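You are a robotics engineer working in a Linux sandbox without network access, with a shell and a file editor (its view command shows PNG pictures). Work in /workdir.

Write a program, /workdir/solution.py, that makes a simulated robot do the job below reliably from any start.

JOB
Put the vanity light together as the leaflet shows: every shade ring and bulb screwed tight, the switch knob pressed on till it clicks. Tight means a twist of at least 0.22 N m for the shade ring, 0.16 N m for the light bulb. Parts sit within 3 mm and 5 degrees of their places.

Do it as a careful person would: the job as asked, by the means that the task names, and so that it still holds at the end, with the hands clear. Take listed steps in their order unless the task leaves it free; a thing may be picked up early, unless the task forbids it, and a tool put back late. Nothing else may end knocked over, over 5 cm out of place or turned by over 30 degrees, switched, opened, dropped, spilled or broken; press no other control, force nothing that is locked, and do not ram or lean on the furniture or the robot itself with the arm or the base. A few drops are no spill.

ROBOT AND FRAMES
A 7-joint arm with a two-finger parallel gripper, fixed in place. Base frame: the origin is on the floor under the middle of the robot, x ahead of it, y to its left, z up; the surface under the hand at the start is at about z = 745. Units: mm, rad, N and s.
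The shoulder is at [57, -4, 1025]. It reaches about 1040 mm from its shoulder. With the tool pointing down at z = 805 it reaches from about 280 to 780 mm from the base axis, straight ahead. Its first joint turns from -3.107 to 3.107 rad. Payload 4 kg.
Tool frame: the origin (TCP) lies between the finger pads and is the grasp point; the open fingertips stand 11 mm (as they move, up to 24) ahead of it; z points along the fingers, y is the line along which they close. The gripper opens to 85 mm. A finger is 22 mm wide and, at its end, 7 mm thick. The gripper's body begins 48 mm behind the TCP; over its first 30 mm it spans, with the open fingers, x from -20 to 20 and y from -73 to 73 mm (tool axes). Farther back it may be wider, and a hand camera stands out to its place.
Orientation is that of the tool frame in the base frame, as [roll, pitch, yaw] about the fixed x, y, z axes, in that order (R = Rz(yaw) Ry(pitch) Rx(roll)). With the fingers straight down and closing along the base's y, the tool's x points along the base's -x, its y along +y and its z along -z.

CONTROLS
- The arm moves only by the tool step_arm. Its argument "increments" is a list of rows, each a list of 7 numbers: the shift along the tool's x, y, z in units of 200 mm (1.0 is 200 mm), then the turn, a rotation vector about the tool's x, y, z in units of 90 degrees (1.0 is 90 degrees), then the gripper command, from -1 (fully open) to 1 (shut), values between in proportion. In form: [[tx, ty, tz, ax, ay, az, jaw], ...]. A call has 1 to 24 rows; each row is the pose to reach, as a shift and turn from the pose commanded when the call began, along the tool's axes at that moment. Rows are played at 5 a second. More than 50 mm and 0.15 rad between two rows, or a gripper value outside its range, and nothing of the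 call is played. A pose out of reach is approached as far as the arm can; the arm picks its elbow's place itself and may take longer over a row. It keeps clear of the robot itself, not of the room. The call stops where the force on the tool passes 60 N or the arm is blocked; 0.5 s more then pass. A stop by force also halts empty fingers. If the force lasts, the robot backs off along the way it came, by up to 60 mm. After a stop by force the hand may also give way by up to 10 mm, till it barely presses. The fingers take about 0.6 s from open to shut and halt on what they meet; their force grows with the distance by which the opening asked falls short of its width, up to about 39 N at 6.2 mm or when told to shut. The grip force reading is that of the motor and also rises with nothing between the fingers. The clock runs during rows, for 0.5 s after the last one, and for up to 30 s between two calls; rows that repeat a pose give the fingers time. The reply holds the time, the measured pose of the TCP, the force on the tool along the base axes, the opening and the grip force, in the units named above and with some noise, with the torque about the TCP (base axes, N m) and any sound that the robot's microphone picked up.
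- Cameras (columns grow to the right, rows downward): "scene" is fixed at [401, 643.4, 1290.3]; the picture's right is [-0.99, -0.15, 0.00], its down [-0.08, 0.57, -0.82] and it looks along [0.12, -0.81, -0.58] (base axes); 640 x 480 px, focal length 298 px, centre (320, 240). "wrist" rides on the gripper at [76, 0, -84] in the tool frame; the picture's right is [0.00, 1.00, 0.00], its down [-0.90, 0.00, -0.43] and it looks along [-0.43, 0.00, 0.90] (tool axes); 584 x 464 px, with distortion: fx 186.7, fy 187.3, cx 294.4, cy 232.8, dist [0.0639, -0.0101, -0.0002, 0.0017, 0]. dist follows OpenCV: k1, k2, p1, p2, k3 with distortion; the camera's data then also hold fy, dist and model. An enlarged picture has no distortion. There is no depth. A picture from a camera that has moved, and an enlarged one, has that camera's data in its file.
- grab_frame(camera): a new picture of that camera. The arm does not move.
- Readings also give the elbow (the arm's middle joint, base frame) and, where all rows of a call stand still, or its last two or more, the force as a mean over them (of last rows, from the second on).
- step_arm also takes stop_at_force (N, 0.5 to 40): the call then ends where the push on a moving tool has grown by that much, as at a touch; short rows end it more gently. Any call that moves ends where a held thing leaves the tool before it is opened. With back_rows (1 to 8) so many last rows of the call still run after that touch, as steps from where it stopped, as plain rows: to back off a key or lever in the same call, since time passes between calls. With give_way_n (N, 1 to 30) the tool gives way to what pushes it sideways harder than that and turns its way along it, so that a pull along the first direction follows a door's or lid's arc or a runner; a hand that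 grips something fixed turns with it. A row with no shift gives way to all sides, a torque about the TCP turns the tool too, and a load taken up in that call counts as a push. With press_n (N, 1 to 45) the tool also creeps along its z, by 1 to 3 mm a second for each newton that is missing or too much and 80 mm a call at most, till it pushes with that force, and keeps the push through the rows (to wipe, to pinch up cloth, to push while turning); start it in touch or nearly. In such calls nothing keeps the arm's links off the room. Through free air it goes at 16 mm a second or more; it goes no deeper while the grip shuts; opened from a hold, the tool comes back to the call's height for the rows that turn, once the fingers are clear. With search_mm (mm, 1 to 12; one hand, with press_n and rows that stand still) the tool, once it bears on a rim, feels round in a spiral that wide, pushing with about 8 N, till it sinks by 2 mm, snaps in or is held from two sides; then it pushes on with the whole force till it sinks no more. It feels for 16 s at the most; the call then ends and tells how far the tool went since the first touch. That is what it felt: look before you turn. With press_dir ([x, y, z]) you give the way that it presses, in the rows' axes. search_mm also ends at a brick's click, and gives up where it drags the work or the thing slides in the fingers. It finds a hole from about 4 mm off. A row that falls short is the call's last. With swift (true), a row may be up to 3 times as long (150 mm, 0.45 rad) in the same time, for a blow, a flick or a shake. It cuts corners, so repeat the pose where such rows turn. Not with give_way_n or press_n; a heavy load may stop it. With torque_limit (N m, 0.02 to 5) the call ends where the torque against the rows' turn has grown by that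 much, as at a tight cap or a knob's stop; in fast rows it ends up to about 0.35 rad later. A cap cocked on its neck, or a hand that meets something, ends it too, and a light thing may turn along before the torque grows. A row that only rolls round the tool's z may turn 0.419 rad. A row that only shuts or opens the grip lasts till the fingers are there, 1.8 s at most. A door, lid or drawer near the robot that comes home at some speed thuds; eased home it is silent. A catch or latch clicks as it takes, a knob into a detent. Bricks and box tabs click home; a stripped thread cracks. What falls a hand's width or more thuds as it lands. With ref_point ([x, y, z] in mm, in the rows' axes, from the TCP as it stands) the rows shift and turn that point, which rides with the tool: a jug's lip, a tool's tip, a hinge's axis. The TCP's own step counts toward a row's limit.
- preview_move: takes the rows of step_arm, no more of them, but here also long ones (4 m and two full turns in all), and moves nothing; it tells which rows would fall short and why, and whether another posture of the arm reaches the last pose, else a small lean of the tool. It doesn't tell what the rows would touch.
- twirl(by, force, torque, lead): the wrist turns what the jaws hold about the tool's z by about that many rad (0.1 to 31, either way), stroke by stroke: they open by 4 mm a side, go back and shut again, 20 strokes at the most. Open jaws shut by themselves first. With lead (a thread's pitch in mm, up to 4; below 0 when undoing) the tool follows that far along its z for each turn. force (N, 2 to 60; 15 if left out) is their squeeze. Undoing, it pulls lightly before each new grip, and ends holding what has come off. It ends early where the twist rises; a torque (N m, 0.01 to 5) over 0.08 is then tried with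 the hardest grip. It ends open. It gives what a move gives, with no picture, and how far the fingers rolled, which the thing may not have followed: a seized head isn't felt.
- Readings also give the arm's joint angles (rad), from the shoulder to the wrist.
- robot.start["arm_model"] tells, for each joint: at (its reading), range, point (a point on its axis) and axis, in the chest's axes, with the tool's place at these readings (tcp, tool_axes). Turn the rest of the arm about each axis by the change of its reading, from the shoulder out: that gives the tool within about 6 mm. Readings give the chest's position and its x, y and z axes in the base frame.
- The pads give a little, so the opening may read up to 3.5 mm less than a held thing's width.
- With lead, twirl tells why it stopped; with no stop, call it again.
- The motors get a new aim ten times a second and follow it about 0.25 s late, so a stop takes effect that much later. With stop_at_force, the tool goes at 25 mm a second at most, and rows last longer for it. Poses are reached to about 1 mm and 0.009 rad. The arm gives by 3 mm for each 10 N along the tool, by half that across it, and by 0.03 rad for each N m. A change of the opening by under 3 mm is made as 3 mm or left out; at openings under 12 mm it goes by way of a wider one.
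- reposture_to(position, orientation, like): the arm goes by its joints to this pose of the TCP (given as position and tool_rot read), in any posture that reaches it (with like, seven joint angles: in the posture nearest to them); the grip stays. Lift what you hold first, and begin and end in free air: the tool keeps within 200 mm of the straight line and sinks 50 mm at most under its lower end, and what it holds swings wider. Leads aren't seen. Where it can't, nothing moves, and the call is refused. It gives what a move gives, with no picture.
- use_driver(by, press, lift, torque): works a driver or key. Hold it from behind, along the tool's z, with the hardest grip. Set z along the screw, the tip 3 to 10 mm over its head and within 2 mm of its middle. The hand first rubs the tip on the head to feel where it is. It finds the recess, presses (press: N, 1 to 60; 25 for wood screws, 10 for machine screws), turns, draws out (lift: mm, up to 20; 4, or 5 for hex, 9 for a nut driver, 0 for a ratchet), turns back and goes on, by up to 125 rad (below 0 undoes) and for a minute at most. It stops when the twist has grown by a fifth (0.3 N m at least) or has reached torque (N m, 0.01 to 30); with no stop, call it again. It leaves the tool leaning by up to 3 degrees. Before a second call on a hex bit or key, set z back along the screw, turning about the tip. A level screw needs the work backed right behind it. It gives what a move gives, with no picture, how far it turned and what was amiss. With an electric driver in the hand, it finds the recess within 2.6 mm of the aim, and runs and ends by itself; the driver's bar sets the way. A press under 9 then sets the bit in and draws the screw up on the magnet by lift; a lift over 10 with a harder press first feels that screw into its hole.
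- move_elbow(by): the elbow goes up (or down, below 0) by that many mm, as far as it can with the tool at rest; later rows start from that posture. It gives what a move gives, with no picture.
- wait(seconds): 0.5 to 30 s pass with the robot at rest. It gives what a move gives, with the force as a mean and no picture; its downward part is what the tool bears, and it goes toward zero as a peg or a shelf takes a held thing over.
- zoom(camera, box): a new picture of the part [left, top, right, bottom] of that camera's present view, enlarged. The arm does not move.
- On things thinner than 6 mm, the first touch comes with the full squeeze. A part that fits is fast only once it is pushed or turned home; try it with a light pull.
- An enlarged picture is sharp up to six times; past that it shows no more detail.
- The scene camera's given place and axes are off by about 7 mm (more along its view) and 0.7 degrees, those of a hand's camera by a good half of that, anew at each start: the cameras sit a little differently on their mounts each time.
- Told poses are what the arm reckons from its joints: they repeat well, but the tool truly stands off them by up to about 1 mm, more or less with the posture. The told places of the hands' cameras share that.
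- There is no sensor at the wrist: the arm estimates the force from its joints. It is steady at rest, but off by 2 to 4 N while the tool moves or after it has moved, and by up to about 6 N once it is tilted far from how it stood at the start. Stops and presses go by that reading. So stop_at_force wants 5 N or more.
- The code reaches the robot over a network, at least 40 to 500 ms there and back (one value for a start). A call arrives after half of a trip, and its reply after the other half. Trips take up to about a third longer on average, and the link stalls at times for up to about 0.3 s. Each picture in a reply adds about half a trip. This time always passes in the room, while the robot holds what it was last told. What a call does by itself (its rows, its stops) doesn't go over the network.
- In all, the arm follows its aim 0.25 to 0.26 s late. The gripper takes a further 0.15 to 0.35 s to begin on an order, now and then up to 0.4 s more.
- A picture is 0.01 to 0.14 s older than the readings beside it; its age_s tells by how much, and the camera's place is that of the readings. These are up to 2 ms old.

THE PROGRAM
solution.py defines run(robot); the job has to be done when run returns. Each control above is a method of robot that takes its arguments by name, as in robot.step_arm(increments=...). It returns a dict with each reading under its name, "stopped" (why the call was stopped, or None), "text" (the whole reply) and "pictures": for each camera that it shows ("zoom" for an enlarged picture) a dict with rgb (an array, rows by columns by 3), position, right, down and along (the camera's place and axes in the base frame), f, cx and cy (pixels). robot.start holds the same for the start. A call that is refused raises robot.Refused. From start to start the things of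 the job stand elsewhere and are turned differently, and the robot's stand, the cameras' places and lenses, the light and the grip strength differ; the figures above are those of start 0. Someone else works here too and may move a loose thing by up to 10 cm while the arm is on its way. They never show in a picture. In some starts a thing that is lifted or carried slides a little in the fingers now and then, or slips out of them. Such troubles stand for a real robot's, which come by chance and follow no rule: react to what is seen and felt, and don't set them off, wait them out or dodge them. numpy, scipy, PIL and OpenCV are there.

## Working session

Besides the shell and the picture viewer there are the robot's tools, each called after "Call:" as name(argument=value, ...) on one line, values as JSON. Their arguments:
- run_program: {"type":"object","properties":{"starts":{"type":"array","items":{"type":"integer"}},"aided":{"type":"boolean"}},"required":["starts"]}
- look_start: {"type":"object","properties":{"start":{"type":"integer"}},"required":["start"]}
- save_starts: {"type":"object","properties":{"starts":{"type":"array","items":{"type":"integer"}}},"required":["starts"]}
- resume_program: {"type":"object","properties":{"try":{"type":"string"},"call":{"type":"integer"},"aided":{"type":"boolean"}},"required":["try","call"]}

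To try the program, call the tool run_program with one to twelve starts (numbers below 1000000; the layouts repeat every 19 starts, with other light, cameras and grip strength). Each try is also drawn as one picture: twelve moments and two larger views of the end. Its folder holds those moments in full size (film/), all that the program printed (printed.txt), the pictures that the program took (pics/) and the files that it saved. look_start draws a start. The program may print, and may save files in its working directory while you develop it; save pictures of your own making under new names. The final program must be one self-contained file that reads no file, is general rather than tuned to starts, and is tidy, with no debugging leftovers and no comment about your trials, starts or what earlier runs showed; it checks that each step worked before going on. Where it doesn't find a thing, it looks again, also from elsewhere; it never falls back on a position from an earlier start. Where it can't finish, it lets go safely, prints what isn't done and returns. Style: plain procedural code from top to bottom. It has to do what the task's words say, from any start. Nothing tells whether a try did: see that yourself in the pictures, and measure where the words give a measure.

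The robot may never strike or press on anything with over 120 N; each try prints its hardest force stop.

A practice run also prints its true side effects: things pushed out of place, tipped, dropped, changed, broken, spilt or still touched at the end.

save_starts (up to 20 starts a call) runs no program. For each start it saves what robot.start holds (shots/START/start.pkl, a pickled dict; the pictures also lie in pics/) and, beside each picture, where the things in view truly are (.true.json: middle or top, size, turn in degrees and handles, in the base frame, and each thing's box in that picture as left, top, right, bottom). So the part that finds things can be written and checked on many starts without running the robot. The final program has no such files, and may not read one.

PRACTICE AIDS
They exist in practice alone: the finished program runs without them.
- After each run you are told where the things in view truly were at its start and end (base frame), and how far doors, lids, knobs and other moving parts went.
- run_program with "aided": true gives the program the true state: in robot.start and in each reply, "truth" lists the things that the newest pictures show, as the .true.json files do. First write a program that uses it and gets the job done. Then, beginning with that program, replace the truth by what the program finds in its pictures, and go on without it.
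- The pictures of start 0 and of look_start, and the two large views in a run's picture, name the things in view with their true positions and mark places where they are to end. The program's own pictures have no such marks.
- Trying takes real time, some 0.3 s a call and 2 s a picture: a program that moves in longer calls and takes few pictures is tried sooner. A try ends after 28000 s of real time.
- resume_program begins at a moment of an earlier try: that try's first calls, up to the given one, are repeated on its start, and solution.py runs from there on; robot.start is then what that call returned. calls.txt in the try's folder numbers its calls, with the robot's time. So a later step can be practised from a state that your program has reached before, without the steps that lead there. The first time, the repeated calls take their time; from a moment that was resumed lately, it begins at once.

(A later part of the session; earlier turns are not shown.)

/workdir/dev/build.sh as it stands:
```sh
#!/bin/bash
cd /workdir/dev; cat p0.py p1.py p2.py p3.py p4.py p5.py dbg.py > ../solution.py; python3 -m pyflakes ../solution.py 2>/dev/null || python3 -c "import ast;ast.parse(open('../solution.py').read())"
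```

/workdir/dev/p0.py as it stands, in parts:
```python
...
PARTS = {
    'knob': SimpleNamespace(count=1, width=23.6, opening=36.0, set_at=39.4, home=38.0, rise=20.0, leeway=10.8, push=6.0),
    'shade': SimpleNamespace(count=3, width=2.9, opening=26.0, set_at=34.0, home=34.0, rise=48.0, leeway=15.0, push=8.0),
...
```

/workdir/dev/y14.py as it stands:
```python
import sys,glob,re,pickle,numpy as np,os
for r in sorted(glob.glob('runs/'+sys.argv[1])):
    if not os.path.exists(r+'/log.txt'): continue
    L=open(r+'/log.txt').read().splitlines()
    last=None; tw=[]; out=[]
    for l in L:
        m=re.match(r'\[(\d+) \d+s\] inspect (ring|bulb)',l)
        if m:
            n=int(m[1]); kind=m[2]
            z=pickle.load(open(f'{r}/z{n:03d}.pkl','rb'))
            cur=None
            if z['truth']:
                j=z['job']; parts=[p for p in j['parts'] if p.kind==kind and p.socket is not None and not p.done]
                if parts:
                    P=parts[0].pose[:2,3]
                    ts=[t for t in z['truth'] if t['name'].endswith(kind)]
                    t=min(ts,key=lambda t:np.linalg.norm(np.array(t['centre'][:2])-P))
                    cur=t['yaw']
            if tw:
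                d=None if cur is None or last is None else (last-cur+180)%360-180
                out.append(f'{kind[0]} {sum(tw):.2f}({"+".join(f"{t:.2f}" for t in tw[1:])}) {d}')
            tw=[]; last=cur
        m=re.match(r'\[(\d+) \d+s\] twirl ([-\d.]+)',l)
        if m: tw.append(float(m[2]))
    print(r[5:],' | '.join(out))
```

```bash
cd /workdir; for r in runs/031_start*; do echo $r; grep "put on knob\|inspect knob\|press\|PRINT Tr" $r/log.txt | tr -s ' ' | cut -c1-120 | head -7; done
```

```text
runs/031_start100
[69 127s] put on knob [-0.14 -0.68 9.14]
[74 133s] inspect knob 0.98 [ 0.35 -0.16 0.81] [-0.31 0.17 0.03] | true-est [-0.1 -0.1 0.3] tilt 0 est 0
[79 142s] press 20 [ 0.95 0.12 -1.07] True
[85 150s] inspect knob 0.97 [ 0.13 -0.16 -0.42] [-0.31 0.01 0.01] | true-est [-0.1 -0.3 0.5] tilt 0 est 0
runs/031_start86
[68 115s] put on knob [-0.06 0.37 9.19]
[73 121s] inspect knob 0.98 [-0.14 -0.3 0.9 ] [-0.35 0.23 0.06] | true-est [ 0.1 -0.1 -0. ] tilt 0 est 0
[78 130s] press 20 [ 0.92 -0.73 -0.48] False
[79 132s] press 32 [ 1.02 -1.23 -1.68] True
[85 138s] inspect knob 1.0 [-0.18 -0.26 -0.49] [-0.42 0.23 0.05] | true-est [ 0.1 -0.1 0.4] tilt 0 est 0
runs/031_start92
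[68 117s] put on knob [-0.26 0.39 8.28]
[73 122s] inspect knob 0.97 [-0.28 -0.11 0.78] [-0.33 0.19 0.01] | true-est [-0.9 -0.6 -0.2] tilt 0 est 0
[78 130s] press 20 [ 0.87 0.11 -0.33] False
[79 133s] press 32 [ 0.57 0.11 -1.43] True
[85 139s] inspect knob 0.98 [-0.1 -0.06 0.1 ] [-0.35 0.09 0.02] | true-est [-1. -0.4 -0.6] tilt 0 est 0
runs/031_start96
[68 128s] put on knob [ 0.12 -0.22 8.87]
[73 134s] inspect knob 0.92 [ 0.28 -0.12 1.39] [-0.09 -0.24 0.01] | true-est [-0.8 0.5 -0.6] tilt 0 est 0
[78 143s] press 20 [ 1.24 0.06 -0.57] False
[79 146s] press 32 [ 1.24 -0.14 -1.67] True
[85 153s] inspect knob 0.98 [ 0.3 -0.14 0.23] [-0.27 0.13 0.02] | true-est [-0.8 0.6 -0.4] tilt 0 est 0
runs/031_start97
[68 132s] put on knob [-0.45 -0.59 8.22]
[73 138s] inspect knob 0.95 [ 0.11 -0.2 1. ] [-0.16 -0.28 0.01] | true-est [-0.2 -0. 0.6] tilt 0 est 0
[78 148s] press 20 [ 1.11 -0.14 0.08] False
[79 151s] press 32 [ 1.01 -0.44 -1.02] True
[85 158s] inspect knob 0.98 [ 0.19 -0.27 -0.83] [-0.31 -0.1 0. ] | true-est [0.9 0.1 1.4] tilt 0 est 0
runs/031_start99
[68 117s] put on knob [-0.62 -0.42 7.61]
[73 123s] inspect knob 1.0 [ 0.13 0. -0.19] [-0.04 0.27 -0.01] | true-est [-0.1 -0.2 1. ] tilt 0 est 0
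[78 132s] press 20 [ 0.4 -0.64 -1.5 ] True
[84 138s] inspect knob 0.97 [ 0.22 -0.07 -0.34] [-0.14 0.1 0.01] | true-est [ 0. -0.1 0.1] tilt 0 est 0
```

```bash
cd /workdir; sed -i 's/leeway=10.8, push=6.0/leeway=10.0, push=6.0/' dev/p0.py; bash dev/build.sh
```

```text
(no output)
```

Call:
run_program(starts=[107,108,109,110,111,112,113,114,115,123], aided=true)

```text
start 107: the program ran to its end; ended at 1532 s after 538 calls; force stops 0; side effects: none; picture: runs/032_start107/film.png
truly, at the start (base frame, mm): lamp bar middle [565.0, 270.0, 781.0], turned -90.0 degrees; glass shade middle [732.0, 686.0, 775.0], turned 4.0 degrees; glass shade middle [477.0, 737.0, 775.0], turned 9.0 degrees; glass shade middle [534.0, -134.0, 775.0], turned -127.0 degrees; shade ring middle [451.0, 521.0, 760.0], turned 145.0 degrees; light bulb middle [347.0, 212.0, 765.0], turned -33.0 degrees; shade ring middle [372.0, 431.0, 760.0], turned 140.0 degrees; light bulb middle [410.0, 140.0, 790.0], turned -90.0 degrees; shade ring middle [381.0, 327.0, 760.0], turned 133.0 degrees; light bulb middle [788.0, 33.0, 765.0], turned 97.0 degrees; switch knob middle [472.0, 141.0, 756.0], turned 61.0 degrees; bulb holder middle [410.0, 140.0, 756.0], turned -90.0 degrees; leaflet middle [800.0, 325.0, 878.0], turned -91.0 degrees
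truly, at the end (base frame, mm): lamp bar middle [564.0, 270.0, 781.0], turned -90.0 degrees; glass shade middle [565.0, 270.0, 809.0], turned -30.0 degrees; glass shade middle [566.0, 429.0, 809.0], turned -30.0 degrees; glass shade middle [564.0, 109.0, 809.0], turned -90.0 degrees; shade ring middle [564.0, 110.0, 797.0], turned 92.0 degrees; light bulb middle [565.0, 430.0, 835.0], turned 162.0 degrees; shade ring middle [565.0, 430.0, 797.0], turned 132.0 degrees; light bulb middle [564.0, 110.0, 835.0], turned -105.0 degrees; shade ring middle [564.0, 270.0, 797.0], turned 88.0 degrees; light bulb middle [564.0, 270.0, 835.0], turned 121.0 degrees; switch knob middle [564.0, 18.0, 783.0], turned 47.0 degrees; bulb holder middle [410.0, 140.0, 756.0], turned -90.0 degrees; leaflet middle [800.0, 325.0, 878.0], turned -91.0 degrees
The vanity light is assembled.

start 108: the program ran to its end; ended at 1343 s after 466 calls; force stops 0; side effects: none; picture: runs/032_start108/film.png
truly, at the start (base frame, mm): lamp bar middle [659.0, 120.0, 781.0], turned -90.0 degrees; glass shade middle [871.0, 478.0, 775.0], turned 9.0 degrees; glass shade middle [535.0, 527.0, 775.0], turned 59.0 degrees; glass shade middle [531.0, -299.0, 775.0], turned -103.0 degrees; shade ring middle [517.0, 173.0, 760.0], turned 93.0 degrees; light bulb middle [400.0, -91.0, 762.0], turned 177.0 degrees; shade ring middle [464.0, 248.0, 760.0], turned 10.0 degrees; light bulb middle [586.0, -167.0, 765.0], turned -62.0 degrees; shade ring middle [764.0, 52.0, 760.0], turned -175.0 degrees; light bulb middle [417.0, 36.0, 765.0], turned -154.0 degrees; switch knob middle [848.0, -151.0, 756.0], turned 29.0 degrees; bulb holder middle [510.0, -10.0, 756.0], turned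 -90.0 degrees
truly, at the end (base frame, mm): lamp bar middle [658.0, 121.0, 781.0], turned -90.0 degrees; glass shade middle [658.0, 121.0, 809.0], turned -30.0 degrees; glass shade middle [657.0, 281.0, 809.0], turned 30.0 degrees; glass shade middle [659.0, -38.0, 809.0], turned -90.0 degrees; shade ring middle [658.0, 121.0, 797.0], turned 64.0 degrees; light bulb middle [658.0, 281.0, 835.0], turned 144.0 degrees; shade ring middle [658.0, 281.0, 797.0], turned 5.0 degrees; shade ring middle [658.0, -39.0, 797.0], turned 149.0 degrees; light bulb middle [658.0, 121.0, 835.0], turned -111.0 degrees; bulb holder middle [510.0, -10.0, 756.0], turned -90.0 degrees
The vanity light is assembled.

start 109: the program ran to its end; ended at 1379 s after 505 calls; force stops 0; side effects: none; picture: runs/032_start109/film.png
truly, at the start (base frame, mm): lamp bar middle [615.0, 220.0, 781.0], turned -90.0 degrees; glass shade middle [643.0, 672.0, 775.0], turned -86.0 degrees; glass shade middle [449.0, 617.0, 775.0], turned 82.0 degrees; glass shade middle [461.0, -156.0, 775.0], turned 177.0 degrees; shade ring middle [492.0, 389.0, 760.0], turned -25.0 degrees; light bulb middle [740.0, 185.0, 765.0], turned 65.0 degrees; shade ring middle [413.0, 410.0, 760.0], turned -149.0 degrees; light bulb middle [433.0, 192.0, 790.0], turned -105.0 degrees; shade ring middle [472.0, -23.0, 760.0], turned 51.0 degrees; light bulb middle [685.0, -106.0, 765.0], turned 126.0 degrees; switch knob middle [671.0, -189.0, 756.0], turned -118.0 degrees; bulb holder middle [433.0, 192.0, 756.0], turned -105.0 degrees
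truly, at the end (base frame, mm): lamp bar middle [614.0, 221.0, 781.0], turned -90.0 degrees; glass shade middle [615.0, 221.0, 809.0], turned -150.0 degrees; glass shade middle [615.0, 380.0, 809.0], turned 90.0 degrees; glass shade middle [615.0, 61.0, 809.0], turned -150.0 degrees; shade ring middle [614.0, 381.0, 797.0], turned -39.0 degrees; light bulb middle [614.0, 61.0, 835.0], turned -87.0 degrees; shade ring middle [614.0, 221.0, 797.0], turned 165.0 degrees; light bulb middle [614.0, 221.0, 835.0], turned -105.0 degrees; shade ring middle [614.0, 61.0, 797.0], turned 50.0 degrees; light bulb middle [614.0, 381.0, 835.0], turned 101.0 degrees; switch knob middle [614.0, -31.0, 783.0], turned -103.0 degrees; bulb holder middle [433.0, 192.0, 756.0], turned -105.0 degrees
The vanity light is assembled.

start 110: the program ran to its end; ended at 1626 s after 633 calls; force stops 0; side effects: none; picture: runs/032_start110/film.png
truly, at the start (base frame, mm): lamp bar middle [615.0, 170.0, 781.0], turned -90.0 degrees; glass shade middle [726.0, 642.0, 775.0], turned 143.0 degrees; glass shade middle [470.0, 454.0, 775.0], turned -82.0 degrees; glass shade middle [419.0, -167.0, 775.0], turned -92.0 degrees; shade ring middle [484.0, 262.0, 760.0], turned 47.0 degrees; light bulb middle [713.0, 185.0, 765.0], turned 161.0 degrees; shade ring middle [384.0, 115.0, 760.0], turned -56.0 degrees; light bulb middle [728.0, -149.0, 765.0], turned 173.0 degrees; shade ring middle [387.0, -3.0, 760.0], turned -120.0 degrees; light bulb middle [489.0, 3.0, 790.0], turned -91.0 degrees; switch knob middle [624.0, -178.0, 756.0], turned -171.0 degrees
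truly, at the end (base frame, mm): lamp bar middle [615.0, 170.0, 781.0], turned -90.0 degrees; glass shade middle [615.0, 170.0, 809.0], turned 89.0 degrees; glass shade middle [615.0, 330.0, 809.0], turned -90.0 degrees; glass shade middle [615.0, 10.0, 809.0], turned -90.0 degrees; shade ring middle [615.0, 330.0, 797.0], turned 45.0 degrees; light bulb middle [615.0, 330.0, 835.0], turned -162.0 degrees; shade ring middle [615.0, 170.0, 797.0], turned -64.0 degrees; light bulb middle [615.0, 170.0, 835.0], turned -76.0 degrees; shade ring middle [614.0, 10.0, 797.0], turned -133.0 degrees; light bulb middle [614.0, 10.0, 835.0], turned -90.0 degrees; switch knob middle [614.0, -82.0, 783.0], turned -156.0 degrees; bulb holder middle [489.0, 78.0, 756.0], turned -91.0 degrees
Trouble: the ring does not run down its thread to a tight seat.
The vanity light is assembled.

start 111: the program ran to its end; ended at 1510 s after 523 calls; force stops 0; side effects: none; picture: runs/032_start111/film.png
truly, at the start (base frame, mm): lamp bar middle [565.0, 170.0, 781.0], turned -90.0 degrees; glass shade middle [794.0, 601.0, 775.0], turned 29.0 degrees; glass shade middle [527.0, 597.0, 775.0], turned -103.0 degrees; glass shade middle [375.0, -191.0, 775.0], turned 58.0 degrees; shade ring middle [418.0, 432.0, 760.0], turned 89.0 degrees; light bulb middle [357.0, 27.0, 765.0], turned 35.0 degrees; shade ring middle [433.0, 240.0, 760.0], turned -5.0 degrees; light bulb middle [690.0, 145.0, 765.0], turned -12.0 degrees; shade ring middle [405.0, 360.0, 760.0], turned 82.0 degrees; light bulb middle [776.0, -50.0, 765.0], turned -41.0 degrees; switch knob middle [672.0, -273.0, 756.0], turned 101.0 degrees
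truly, at the end (base frame, mm): lamp bar middle [564.0, 171.0, 781.0], turned -90.0 degrees; glass shade middle [564.0, 171.0, 809.0], turned -30.0 degrees; glass shade middle [565.0, 330.0, 809.0], turned -150.0 degrees; glass shade middle [565.0, 12.0, 809.0], turned 91.0 degrees; shade ring middle [565.0, 11.0, 797.0], turned 18.0 degrees; light bulb middle [564.0, 331.0, 835.0], turned 111.0 degrees; shade ring middle [564.0, 171.0, 797.0], turned -33.0 degrees; light bulb middle [565.0, 11.0, 835.0], turned 105.0 degrees; shade ring middle [564.0, 331.0, 797.0], turned 40.0 degrees; light bulb middle [564.0, 171.0, 835.0], turned 151.0 degrees; switch knob middle [565.0, -81.0, 783.0], turned 115.0 degrees; bulb holder middle [410.0, 40.0, 756.0], turned -90.0 degrees; leaflet middle [825.0, 266.0, 878.0], turned -93.0 degrees
Trouble: the fingers met something on their way to the shade.
The vanity light is assembled.

start 112: the program ran to its end; ended at 1350 s after 484 calls; force stops 0; side effects: none; picture: runs/032_start112/film.png
truly, at the start (base frame, mm): lamp bar middle [657.0, 129.0, 781.0], turned -85.0 degrees; glass shade middle [809.0, 507.0, 775.0], turned -2.0 degrees; glass shade middle [566.0, 571.0, 775.0], turned 79.0 degrees; glass shade middle [442.0, -251.0, 775.0], turned 153.0 degrees; shade ring middle [428.0, 419.0, 760.0], turned 148.0 degrees; light bulb middle [384.0, -46.0, 765.0], turned -18.0 degrees; shade ring middle [511.0, 419.0, 760.0], turned -109.0 degrees; light bulb middle [341.0, 80.0, 762.0], turned -149.0 degrees; shade ring middle [518.0, 173.0, 760.0], turned 30.0 degrees; light bulb middle [435.0, 315.0, 765.0], turned -176.0 degrees; switch knob middle [630.0, -287.0, 756.0], turned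 28.0 degrees; bulb holder middle [460.0, -10.0, 756.0], turned -90.0 degrees
truly, at the end (base frame, mm): lamp bar middle [656.0, 129.0, 781.0], turned -85.0 degrees; glass shade middle [656.0, 129.0, 809.0], turned -25.0 degrees; glass shade middle [643.0, 288.0, 809.0], turned 35.0 degrees; glass shade middle [670.0, -30.0, 809.0], turned 155.0 degrees; shade ring middle [670.0, -31.0, 797.0], turned 90.0 degrees; light bulb middle [670.0, -31.0, 835.0], turned -137.0 degrees; shade ring middle [642.0, 288.0, 797.0], turned -147.0 degrees; light bulb middle [656.0, 129.0, 835.0], turned 164.0 degrees; shade ring middle [656.0, 129.0, 797.0], turned 18.0 degrees; light bulb middle [642.0, 288.0, 835.0], turned 161.0 degrees; switch knob middle [678.0, -122.0, 783.0], turned 68.0 degrees; bulb holder middle [460.0, -10.0, 756.0], turned -90.0 degrees; leaflet middle [877.0, 138.0, 878.0], turned -94.0 degrees
Trouble: the ring slipped out of the fingers.
The vanity light is assembled.

start 113: the program ran to its end; ended at 1725 s after 645 calls; force stops 0; side effects: none; picture: runs/032_start113/film.png
truly, at the start (base frame, mm): lamp bar middle [565.0, 220.0, 781.0], turned -90.0 degrees; glass shade middle [672.0, 627.0, 775.0], turned 179.0 degrees; glass shade middle [447.0, 665.0, 775.0], turned 159.0 degrees; glass shade middle [384.0, -137.0, 775.0], turned 144.0 degrees; shade ring middle [393.0, 380.0, 760.0], turned 139.0 degrees; light bulb middle [677.0, -86.0, 765.0], turned -144.0 degrees; shade ring middle [351.0, 496.0, 760.0], turned 83.0 degrees; light bulb middle [430.0, 93.0, 765.0], turned -59.0 degrees; shade ring middle [433.0, 276.0, 760.0], turned 154.0 degrees; light bulb middle [700.0, -201.0, 765.0], turned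 -143.0 degrees; switch knob middle [619.0, -171.0, 756.0], turned 179.0 degrees; bulb holder middle [377.0, 101.0, 756.0], turned -88.0 degrees
truly, at the end (base frame, mm): lamp bar middle [564.0, 220.0, 781.0], turned -90.0 degrees; glass shade middle [565.0, 221.0, 809.0], turned 149.0 degrees; glass shade middle [566.0, 380.0, 809.0], turned 150.0 degrees; glass shade middle [565.0, 60.0, 809.0], turned 150.0 degrees; shade ring middle [565.0, 380.0, 797.0], turned 129.0 degrees; light bulb middle [564.0, 220.0, 835.0], turned -52.0 degrees; shade ring middle [564.0, 60.0, 797.0], turned 40.0 degrees; light bulb middle [564.0, 60.0, 835.0], turned 81.0 degrees; shade ring middle [564.0, 220.0, 797.0], turned 146.0 degrees; light bulb middle [565.0, 380.0, 835.0], turned 146.0 degrees; switch knob middle [564.0, -32.0, 783.0], turned -165.0 degrees; bulb holder middle [377.0, 101.0, 756.0], turned -88.0 degrees; leaflet middle [850.0, 195.0, 878.0], turned -93.0 degrees
Trouble: the fingers did not close on the ring (gap 0.0).
Trouble: the ring does not run down its thread to a tight seat.
The vanity light is assembled.

start 114: the program ran to its end; ended at 1474 s after 547 calls; force stops 0; side effects: none; picture: runs/032_start114/film.png
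truly, at the start (base frame, mm): lamp bar middle [659.0, -98.0, 781.0], turned -85.0 degrees; glass shade middle [840.0, 290.0, 775.0], turned -97.0 degrees; glass shade middle [473.0, 276.0, 775.0], turned -100.0 degrees; glass shade middle [432.0, -459.0, 775.0], turned -116.0 degrees; shade ring middle [508.0, 99.0, 760.0], turned 117.0 degrees; light bulb middle [408.0, -48.0, 765.0], turned 119.0 degrees; shade ring middle [714.0, 250.0, 760.0], turned 103.0 degrees; light bulb middle [400.0, -259.0, 765.0], turned -26.0 degrees; shade ring middle [510.0, -28.0, 760.0], turned 11.0 degrees; light bulb middle [589.0, -509.0, 765.0], turned -137.0 degrees; switch knob middle [654.0, -454.0, 756.0], turned -162.0 degrees; bulb holder middle [460.0, -210.0, 756.0], turned -90.0 degrees
truly, at the end (base frame, mm): lamp bar middle [658.0, -97.0, 781.0], turned -85.0 degrees; glass shade middle [658.0, -97.0, 809.0], turned -85.0 degrees; glass shade middle [645.0, 61.0, 809.0], turned -145.0 degrees; glass shade middle [672.0, -257.0, 809.0], turned -85.0 degrees; shade ring middle [673.0, -257.0, 797.0], turned 81.0 degrees; light bulb middle [644.0, 62.0, 835.0], turned 65.0 degrees; shade ring middle [658.0, -97.0, 797.0], turned 72.0 degrees; light bulb middle [658.0, -97.0, 835.0], turned 110.0 degrees; shade ring middle [644.0, 62.0, 797.0], turned 19.0 degrees; light bulb middle [673.0, -257.0, 835.0], turned -153.0 degrees; switch knob middle [681.0, -348.0, 783.0], turned -157.0 degrees; bulb holder middle [460.0, -210.0, 756.0], turned -90.0 degrees; leaflet middle [911.0, -43.0, 878.0], turned -86.0 degrees
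Trouble: the ring slipped out of the fingers.
The vanity light is assembled.

start 115: the program ran to its end; ended at 1402 s after 509 calls; force stops 0; side effects: none; picture: runs/032_start115/film.png
truly, at the start (base frame, mm): lamp bar middle [615.0, 270.0, 781.0], turned -90.0 degrees; glass shade middle [801.0, 598.0, 775.0], turned -160.0 degrees; glass shade middle [475.0, 689.0, 775.0], turned -117.0 degrees; glass shade middle [494.0, -131.0, 775.0], turned -99.0 degrees; shade ring middle [384.0, 231.0, 760.0], turned 176.0 degrees; light bulb middle [413.0, 312.0, 765.0], turned -27.0 degrees; shade ring middle [480.0, 430.0, 760.0], turned 82.0 degrees; light bulb middle [380.0, 125.0, 765.0], turned -174.0 degrees; shade ring middle [482.0, 345.0, 760.0], turned 101.0 degrees; light bulb middle [408.0, 63.0, 765.0], turned 21.0 degrees; switch knob middle [728.0, -70.0, 756.0], turned 129.0 degrees; bulb holder middle [460.0, 140.0, 756.0], turned -90.0 degrees; leaflet middle [882.0, 250.0, 878.0], turned -98.0 degrees
truly, at the end (base frame, mm): lamp bar middle [614.0, 270.0, 781.0], turned -90.0 degrees; glass shade middle [615.0, 270.0, 809.0], turned 150.0 degrees; glass shade middle [614.0, 430.0, 809.0], turned -150.0 degrees; glass shade middle [614.0, 109.0, 809.0], turned -90.0 degrees; shade ring middle [614.0, 270.0, 797.0], turned 155.0 degrees; light bulb middle [614.0, 270.0, 835.0], turned -31.0 degrees; shade ring middle [614.0, 110.0, 797.0], turned 25.0 degrees; light bulb middle [614.0, 110.0, 835.0], turned 144.0 degrees; shade ring middle [614.0, 430.0, 797.0], turned 101.0 degrees; light bulb middle [614.0, 430.0, 835.0], turned 159.0 degrees; switch knob middle [614.0, 18.0, 783.0], turned 147.0 degrees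; bulb holder middle [460.0, 140.0, 756.0], turned -90.0 degrees
The vanity light is assembled.

start 123: the program ran to its end; ended at 508 s after 292 calls; force stops 0; side effects: none; picture: runs/032_start123/film.png
truly, at the start (base frame, mm): lamp bar middle [694.0, 207.0, 781.0], turned -87.0 degrees; glass shade middle [793.0, 663.0, 775.0], turned 145.0 degrees; glass shade middle [537.0, 661.0, 775.0], turned -141.0 degrees; glass shade middle [522.0, -169.0, 775.0], turned -180.0 degrees; shade ring middle [565.0, 469.0, 760.0], turned -158.0 degrees; light bulb middle [455.0, 462.0, 765.0], turned 15.0 degrees; shade ring middle [467.0, 323.0, 760.0], turned -86.0 degrees; light bulb middle [497.0, 233.0, 765.0], turned -99.0 degrees; shade ring middle [423.0, 108.0, 760.0], turned 4.0 degrees; light bulb middle [663.0, -153.0, 765.0], turned 139.0 degrees; switch knob middle [574.0, 14.0, 756.0], turned 100.0 degrees; bulb holder middle [510.0, 90.0, 756.0], turned -90.0 degrees
truly, at the end (base frame, mm): lamp bar middle [694.0, 207.0, 781.0], turned -87.0 degrees; glass shade middle [849.0, 685.0, 775.0], turned 144.0 degrees; glass shade middle [685.0, 366.0, 809.0], turned -147.0 degrees; glass shade middle [702.0, 48.0, 809.0], turned -147.0 degrees; shade ring middle [565.0, 469.0, 760.0], turned -158.0 degrees; light bulb middle [455.0, 462.0, 765.0], turned 15.0 degrees; shade ring middle [467.0, 323.0, 760.0], turned -86.0 degrees; light bulb middle [497.0, 233.0, 765.0], turned -99.0 degrees; shade ring middle [423.0, 108.0, 760.0], turned 4.0 degrees; light bulb middle [663.0, -153.0, 765.0], turned 139.0 degrees; switch knob middle [707.0, -44.0, 783.0], turned 87.0 degrees; bulb holder middle [510.0, 90.0, 756.0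], turned -90.0 degrees
Trouble: found no way to take the shade.
Trouble: found no way to take the shade.
Trouble: found no way to take the shade.
Trouble: found no way to take the shade.
Trouble: found no way to take the shade.
Trouble: found no way to take the shade.
Trouble: found no way to take the shade.
Trouble: found no way to take the shade.
Trouble: found no way to take the shade.
Trouble: found no way to take the shade.
Trouble: found no way to take the shade.
Trouble: found no way to take the shade.
Trouble: found no way to take the shade.
Trouble: found no way to take the shade.
Trouble: found no way to take the shade.
Trouble: found no way to take the shade.
Trouble: found no way to take the shade.
Trouble: found no way to take the shade.
Trouble: found no way to take the shade.
Trouble: found no way to take the shade.
Not done: shade, ring, ring, ring, bulb, bulb, bulb.
```

```bash
cd /workdir; wc -l dev/p*.py; ls runs | tail -20
```

```text
  300 dev/p0.py
  130 dev/p1.py
  202 dev/p2.py
  266 dev/p3.py
  231 dev/p4.py
  645 dev/p5.py
   21 dev/plan.py
 1795 total
030_start93
030_start96
030_start97
030_start99
031_start100
031_start86
031_start92
031_start96
031_start97
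031_start99
032_start107
032_start108
032_start109
032_start110
032_start111
032_start112
032_start113
032_start114
032_start115
032_start123
```

```bash
cd /workdir; grep -H twists runs/032*/log.txt | cut -c1-220; python3 dev/y14.py '032_*'
```

```text
runs/032_start107/log.txt:[215 490s] twists [0.59 0.39 0.25 0.38]
runs/032_start107/log.txt:[271 672s] twists [0.35 0.22 0.07 0.12 0.35 0.48 0.21 0.29 0.3  0.08 0.49 0.39]
runs/032_start107/log.txt:[327 866s] twists [ 0.67  0.21  0.09  0.17  0.09 -0.13  0.14  0.42  0.25  0.32  0.19  0.12]
runs/032_start107/log.txt:[343 901s] twists [ 0.37  0.25  0.21  0.08  0.09  0.17  0.34  0.54  0.3   0.28  0.17 -0.05]
runs/032_start107/log.txt:[353 928s] twists [ 0.15  0.02 -0.14  0.54  0.51  0.42]
runs/032_start107/log.txt:[400 1102s] twists [0.81 0.78 0.62]
runs/032_start107/log.txt:[449 1285s] twists [0.37 0.75 0.74 0.73]
runs/032_start107/log.txt:[531 1523s] twists [0.59 0.67 0.76]
runs/032_start108/log.txt:[218 476s] twists [0.47 0.72 0.9 ]
runs/032_start108/log.txt:[266 648s] twists [0.47 0.48 0.37 0.45]
runs/032_start108/log.txt:[313 815s] twists [0.68 0.68 0.78]
runs/032_start108/log.txt:[362 986s] twists [0.36 0.99 1.1  0.98]
runs/032_start108/log.txt:[410 1163s] twists [0.67 1.05 0.92]
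runs/032_start108/log.txt:[459 1335s] twists [0.86 1.02 1.01]
runs/032_start109/log.txt:[219 475s] twists [0.35 0.08 0.52 0.84 0.63]
runs/032_start109/log.txt:[268 654s] twists [0.6  0.4  0.31 0.25 0.52]
runs/032_start109/log.txt:[315 819s] twists [0.72 0.88 0.57]
runs/032_start109/log.txt:[362 995s] twists [0.93 1.02 1.11]
runs/032_start109/log.txt:[410 1172s] twists [0.82 1.11 1.04]
runs/032_start109/log.txt:[497 1370s] twists [0.99 0.85 0.89]
runs/032_start110/log.txt:[241 498s] twists [ 0.4   0.33  0.2   0.03  0.07  0.34  0.3   0.23  0.25  0.13 -0.06  0.05]
runs/032_start110/log.txt:[257 529s] twists [ 0.57  0.26  0.11  0.1   0.04 -0.12  0.33  0.45  0.29  0.09  0.12  0.02]
runs/032_start110/log.txt:[271 558s] twists [-0.13  0.15  0.45  0.47  0.29  0.16  0.11  0.04  0.37  0.45]
runs/032_start110/log.txt:[327 730s] twists [ 0.49  0.29  0.18  0.13 -0.07 -0.13  0.34  0.36  0.25  0.22  0.14  0.03]
runs/032_start110/log.txt:[343 762s] twists [ 0.38  0.22  0.3   0.05 -0.01  0.39  0.26  0.15  0.2   0.1   0.01  0.08]
runs/032_start110/log.txt:[359 794s] twists [ 0.41  0.19  0.26  0.03 -0.    0.14  0.42  0.21  0.12  0.1  -0.04 -0.15]
runs/032_start110/log.txt:[375 826s] twists [ 0.4   0.22  0.25  0.09 -0.03  0.28  0.44  0.27  0.3   0.08  0.04 -0.02]
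runs/032_start110/log.txt:[391 860s] twists [ 0.25  0.21  0.11  0.02  0.16  0.52  0.33  0.15  0.27  0.19 -0.1   0.33]
runs/032_start110/log.txt:[419 912s] twists [ 0.29  0.26  0.02 -0.06 -0.11  0.48  0.43  0.24  0.23 -0.01 -0.06  0.25]
runs/032_start110/log.txt:[431 939s] twists [0.39 0.28 0.25 0.19 0.14 0.01 0.38 0.42]
runs/032_start110/log.txt:[483 1116s] twists [0.51 0.27 0.16 0.15 0.04 0.16 0.41 0.42]
runs/032_start110/log.txt:[530 1275s] twists [0.63 0.59 0.43]
runs/032_start110/log.txt:[578 1455s] twists [0.66 0.63 0.57]
runs/032_start110/log.txt:[626 1618s] twists [0.59 0.61 0.77]
runs/032_start111/log.txt:[253 570s] twists [0.36 0.47 0.39 0.33 0.61]
runs/032_start111/log.txt:[300 747s] twists [0.65 0.76 0.54]
runs/032_start111/log.txt:[347 924s] twists [0.54 0.44 0.5 ]
runs/032_start111/log.txt:[395 1099s] twists [0.52 1.13 1.2 ]
runs/032_start111/log.txt:[445 1281s] twists [0.63 1.18 1.16]
runs/032_start111/log.txt:[516 1501s] twists [0.82 1.12 0.89]
runs/032_start112/log.txt:[237 495s] twists [0.88 0.84 0.63]
runs/032_start112/log.txt:[286 656s] twists [0.15 0.25 0.88 0.85 0.58]
runs/032_start112/log.txt:[334 830s] twists [0.66 0.64 0.47]
runs/032_start112/log.txt:[381 996s] twists [0.85 0.92 0.92]
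runs/032_start112/log.txt:[429 1175s] twists [1.12 1.24 1.05]
runs/032_start112/log.txt:[477 1342s] twists [1.29 1.08 0.94]
runs/032_start113/log.txt:[241 534s] twists [ 0.45  0.49  0.23  0.16 -0.09 -0.22  0.33  0.46]
runs/032_start113/log.txt:[314 744s] twists [ 0.37  0.19  0.08 -0.08  0.18  0.49  0.32  0.12  0.1   0.14  0.12  0.27]
runs/032_start113/log.txt:[330 778s] twists [ 0.22  0.04  0.13  0.01  0.24  0.49  0.48  0.36  0.11 -0.05 -0.21  0.35]
runs/032_start113/log.txt:[346 814s] twists [ 0.32  0.24  0.05 -0.21 -0.01  0.33  0.26 -0.12  0.11 -0.1  -0.06  0.24]
runs/032_start113/log.txt:[362 848s] twists [ 0.15  0.01  0.12 -0.12  0.18  0.47  0.41  0.22  0.09 -0.03 -0.3   0.24]
runs/032_start113/log.txt:[378 882s] twists [ 0.3   0.15 -0.04 -0.19  0.02  0.39  0.41  0.28  0.23 -0.03 -0.04  0.19]
runs/032_start113/log.txt:[406 938s] twists [ 0.28  0.16  0.02 -0.18  0.27  0.45  0.49  0.23  0.1  -0.02  0.16  0.51]
runs/032_start113/log.txt:[458 1116s] twists [ 0.72  0.39  0.23  0.17 -0.03  0.25  0.42]
runs/032_start113/log.txt:[518 1311s] twists [0.65 0.84 0.69]
runs/032_start113/log.txt:[567 1494s] twists [0.34 0.88 0.92 0.86]
runs/032_start113/log.txt:[638 1716s] twists [0.18 0.74 0.7  0.5 ]
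runs/032_start114/log.txt:[221 464s] twists [0.76 0.25 0.37 0.2  0.22 0.1  0.5  0.73]
runs/032_start114/log.txt:[293 679s] twists [0.24 0.51 0.49 0.4 ]
runs/032_start114/log.txt:[340 854s] twists [0.64 0.5  0.44]
runs/032_start114/log.txt:[388 1030s] twists [0.64 0.89 0.72]
runs/032_start114/log.txt:[470 1254s] twists [0.88 0.93 0.72]
runs/032_start114/log.txt:[540 1466s] twists [0.77 0.61 0.53]
runs/032_start115/log.txt:[218 458s] twists [0.88 0.7  0.34 0.51]
runs/032_start115/log.txt:[266 626s] twists [0.71 0.51 0.3  0.39]
runs/032_start115/log.txt:[313 795s] twists [0.78 0.7  0.62]
runs/032_start115/log.txt:[362 971s] twists [1.16 1.16 0.91]
runs/032_start115/log.txt:[433 1184s] twists [1.23 1.09 0.99]
runs/032_start115/log.txt:[502 1393s] twists [1.04 0.89 1.11]
032_start107 r 18.76(4.76) 10.0 | r 18.62(4.62) 9.0 | r 18.80(4.76+0.02+0.02) 11.0 | b 18.40(4.40) 0.0 | b 18.71(4.71) 0.0 | b 18.54(4.54) 0.0
032_start108 r 19.04(5.04) 10.0 | r 18.87(4.87) 11.0 | r 18.87(4.87) 10.0 | b 18.56(4.56) 0.0 | b 18.61(4.61) 0.0 | b 18.54(4.54) 0.0
032_start109 r 18.75(4.75) 10.0 | r 19.13(5.13) 10.0 | r 18.38(4.38) 11.0 | b 18.76(4.76) 0.0 | b 18.61(4.61) 0.0 | b 18.54(4.54) 0.0
032_start110 r 19.31(5.27+0.02+0.02) 10.0 | r 19.10(4.57+0.02+0.02+0.02+0.47) 10.0 | r 0.02(0.00) 0.0 | r 18.89(4.89) 9.0 | b 18.56(4.56) 0.0 | b 18.68(4.68) 0.0 | b 18.71(4.71) 0.0
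032_start111 r 18.57(4.57) 9.0 | r 18.89(4.89) 11.0 | r 18.94(4.94) 11.0 | b 18.71(4.71) 0.0 | b 18.61(4.61) 0.0 | b 18.71(4.71) 0.0
032_start112 r 18.89(4.89) 10.0 | r 18.56(4.56) 11.0 | r 18.76(4.76) 10.0 | b 18.71(4.71) 0.0 | b 18.89(4.89) 0.0 | b 18.71(4.71) 0.0
032_start113 r 18.94(4.94) 11.0 | r 18.70(4.68+0.00+0.02+0.00+0.00) 12.0 | r 0.00() 0.0 | r 18.92(4.92) 10.0 | b 18.61(4.61) 2.0 | b 18.68(4.68) 0.0 | b 18.54(4.54) -1.0
032_start114 r 18.75(4.75) 10.0 | r 18.94(4.94) 11.0 | r 18.94(4.94) 10.0 | b 18.71(4.71) 0.0 | b 18.89(4.89) -1.0 | b 18.54(4.54) 0.0
032_start115 r 18.89(4.89) 11.0 | r 19.03(5.03) 10.0 | r 19.27(5.27) 11.0 | b 18.89(4.89) 0.0 | b 18.45(4.45) 0.0 | b 18.82(4.82) 0.0
032_start123 
```

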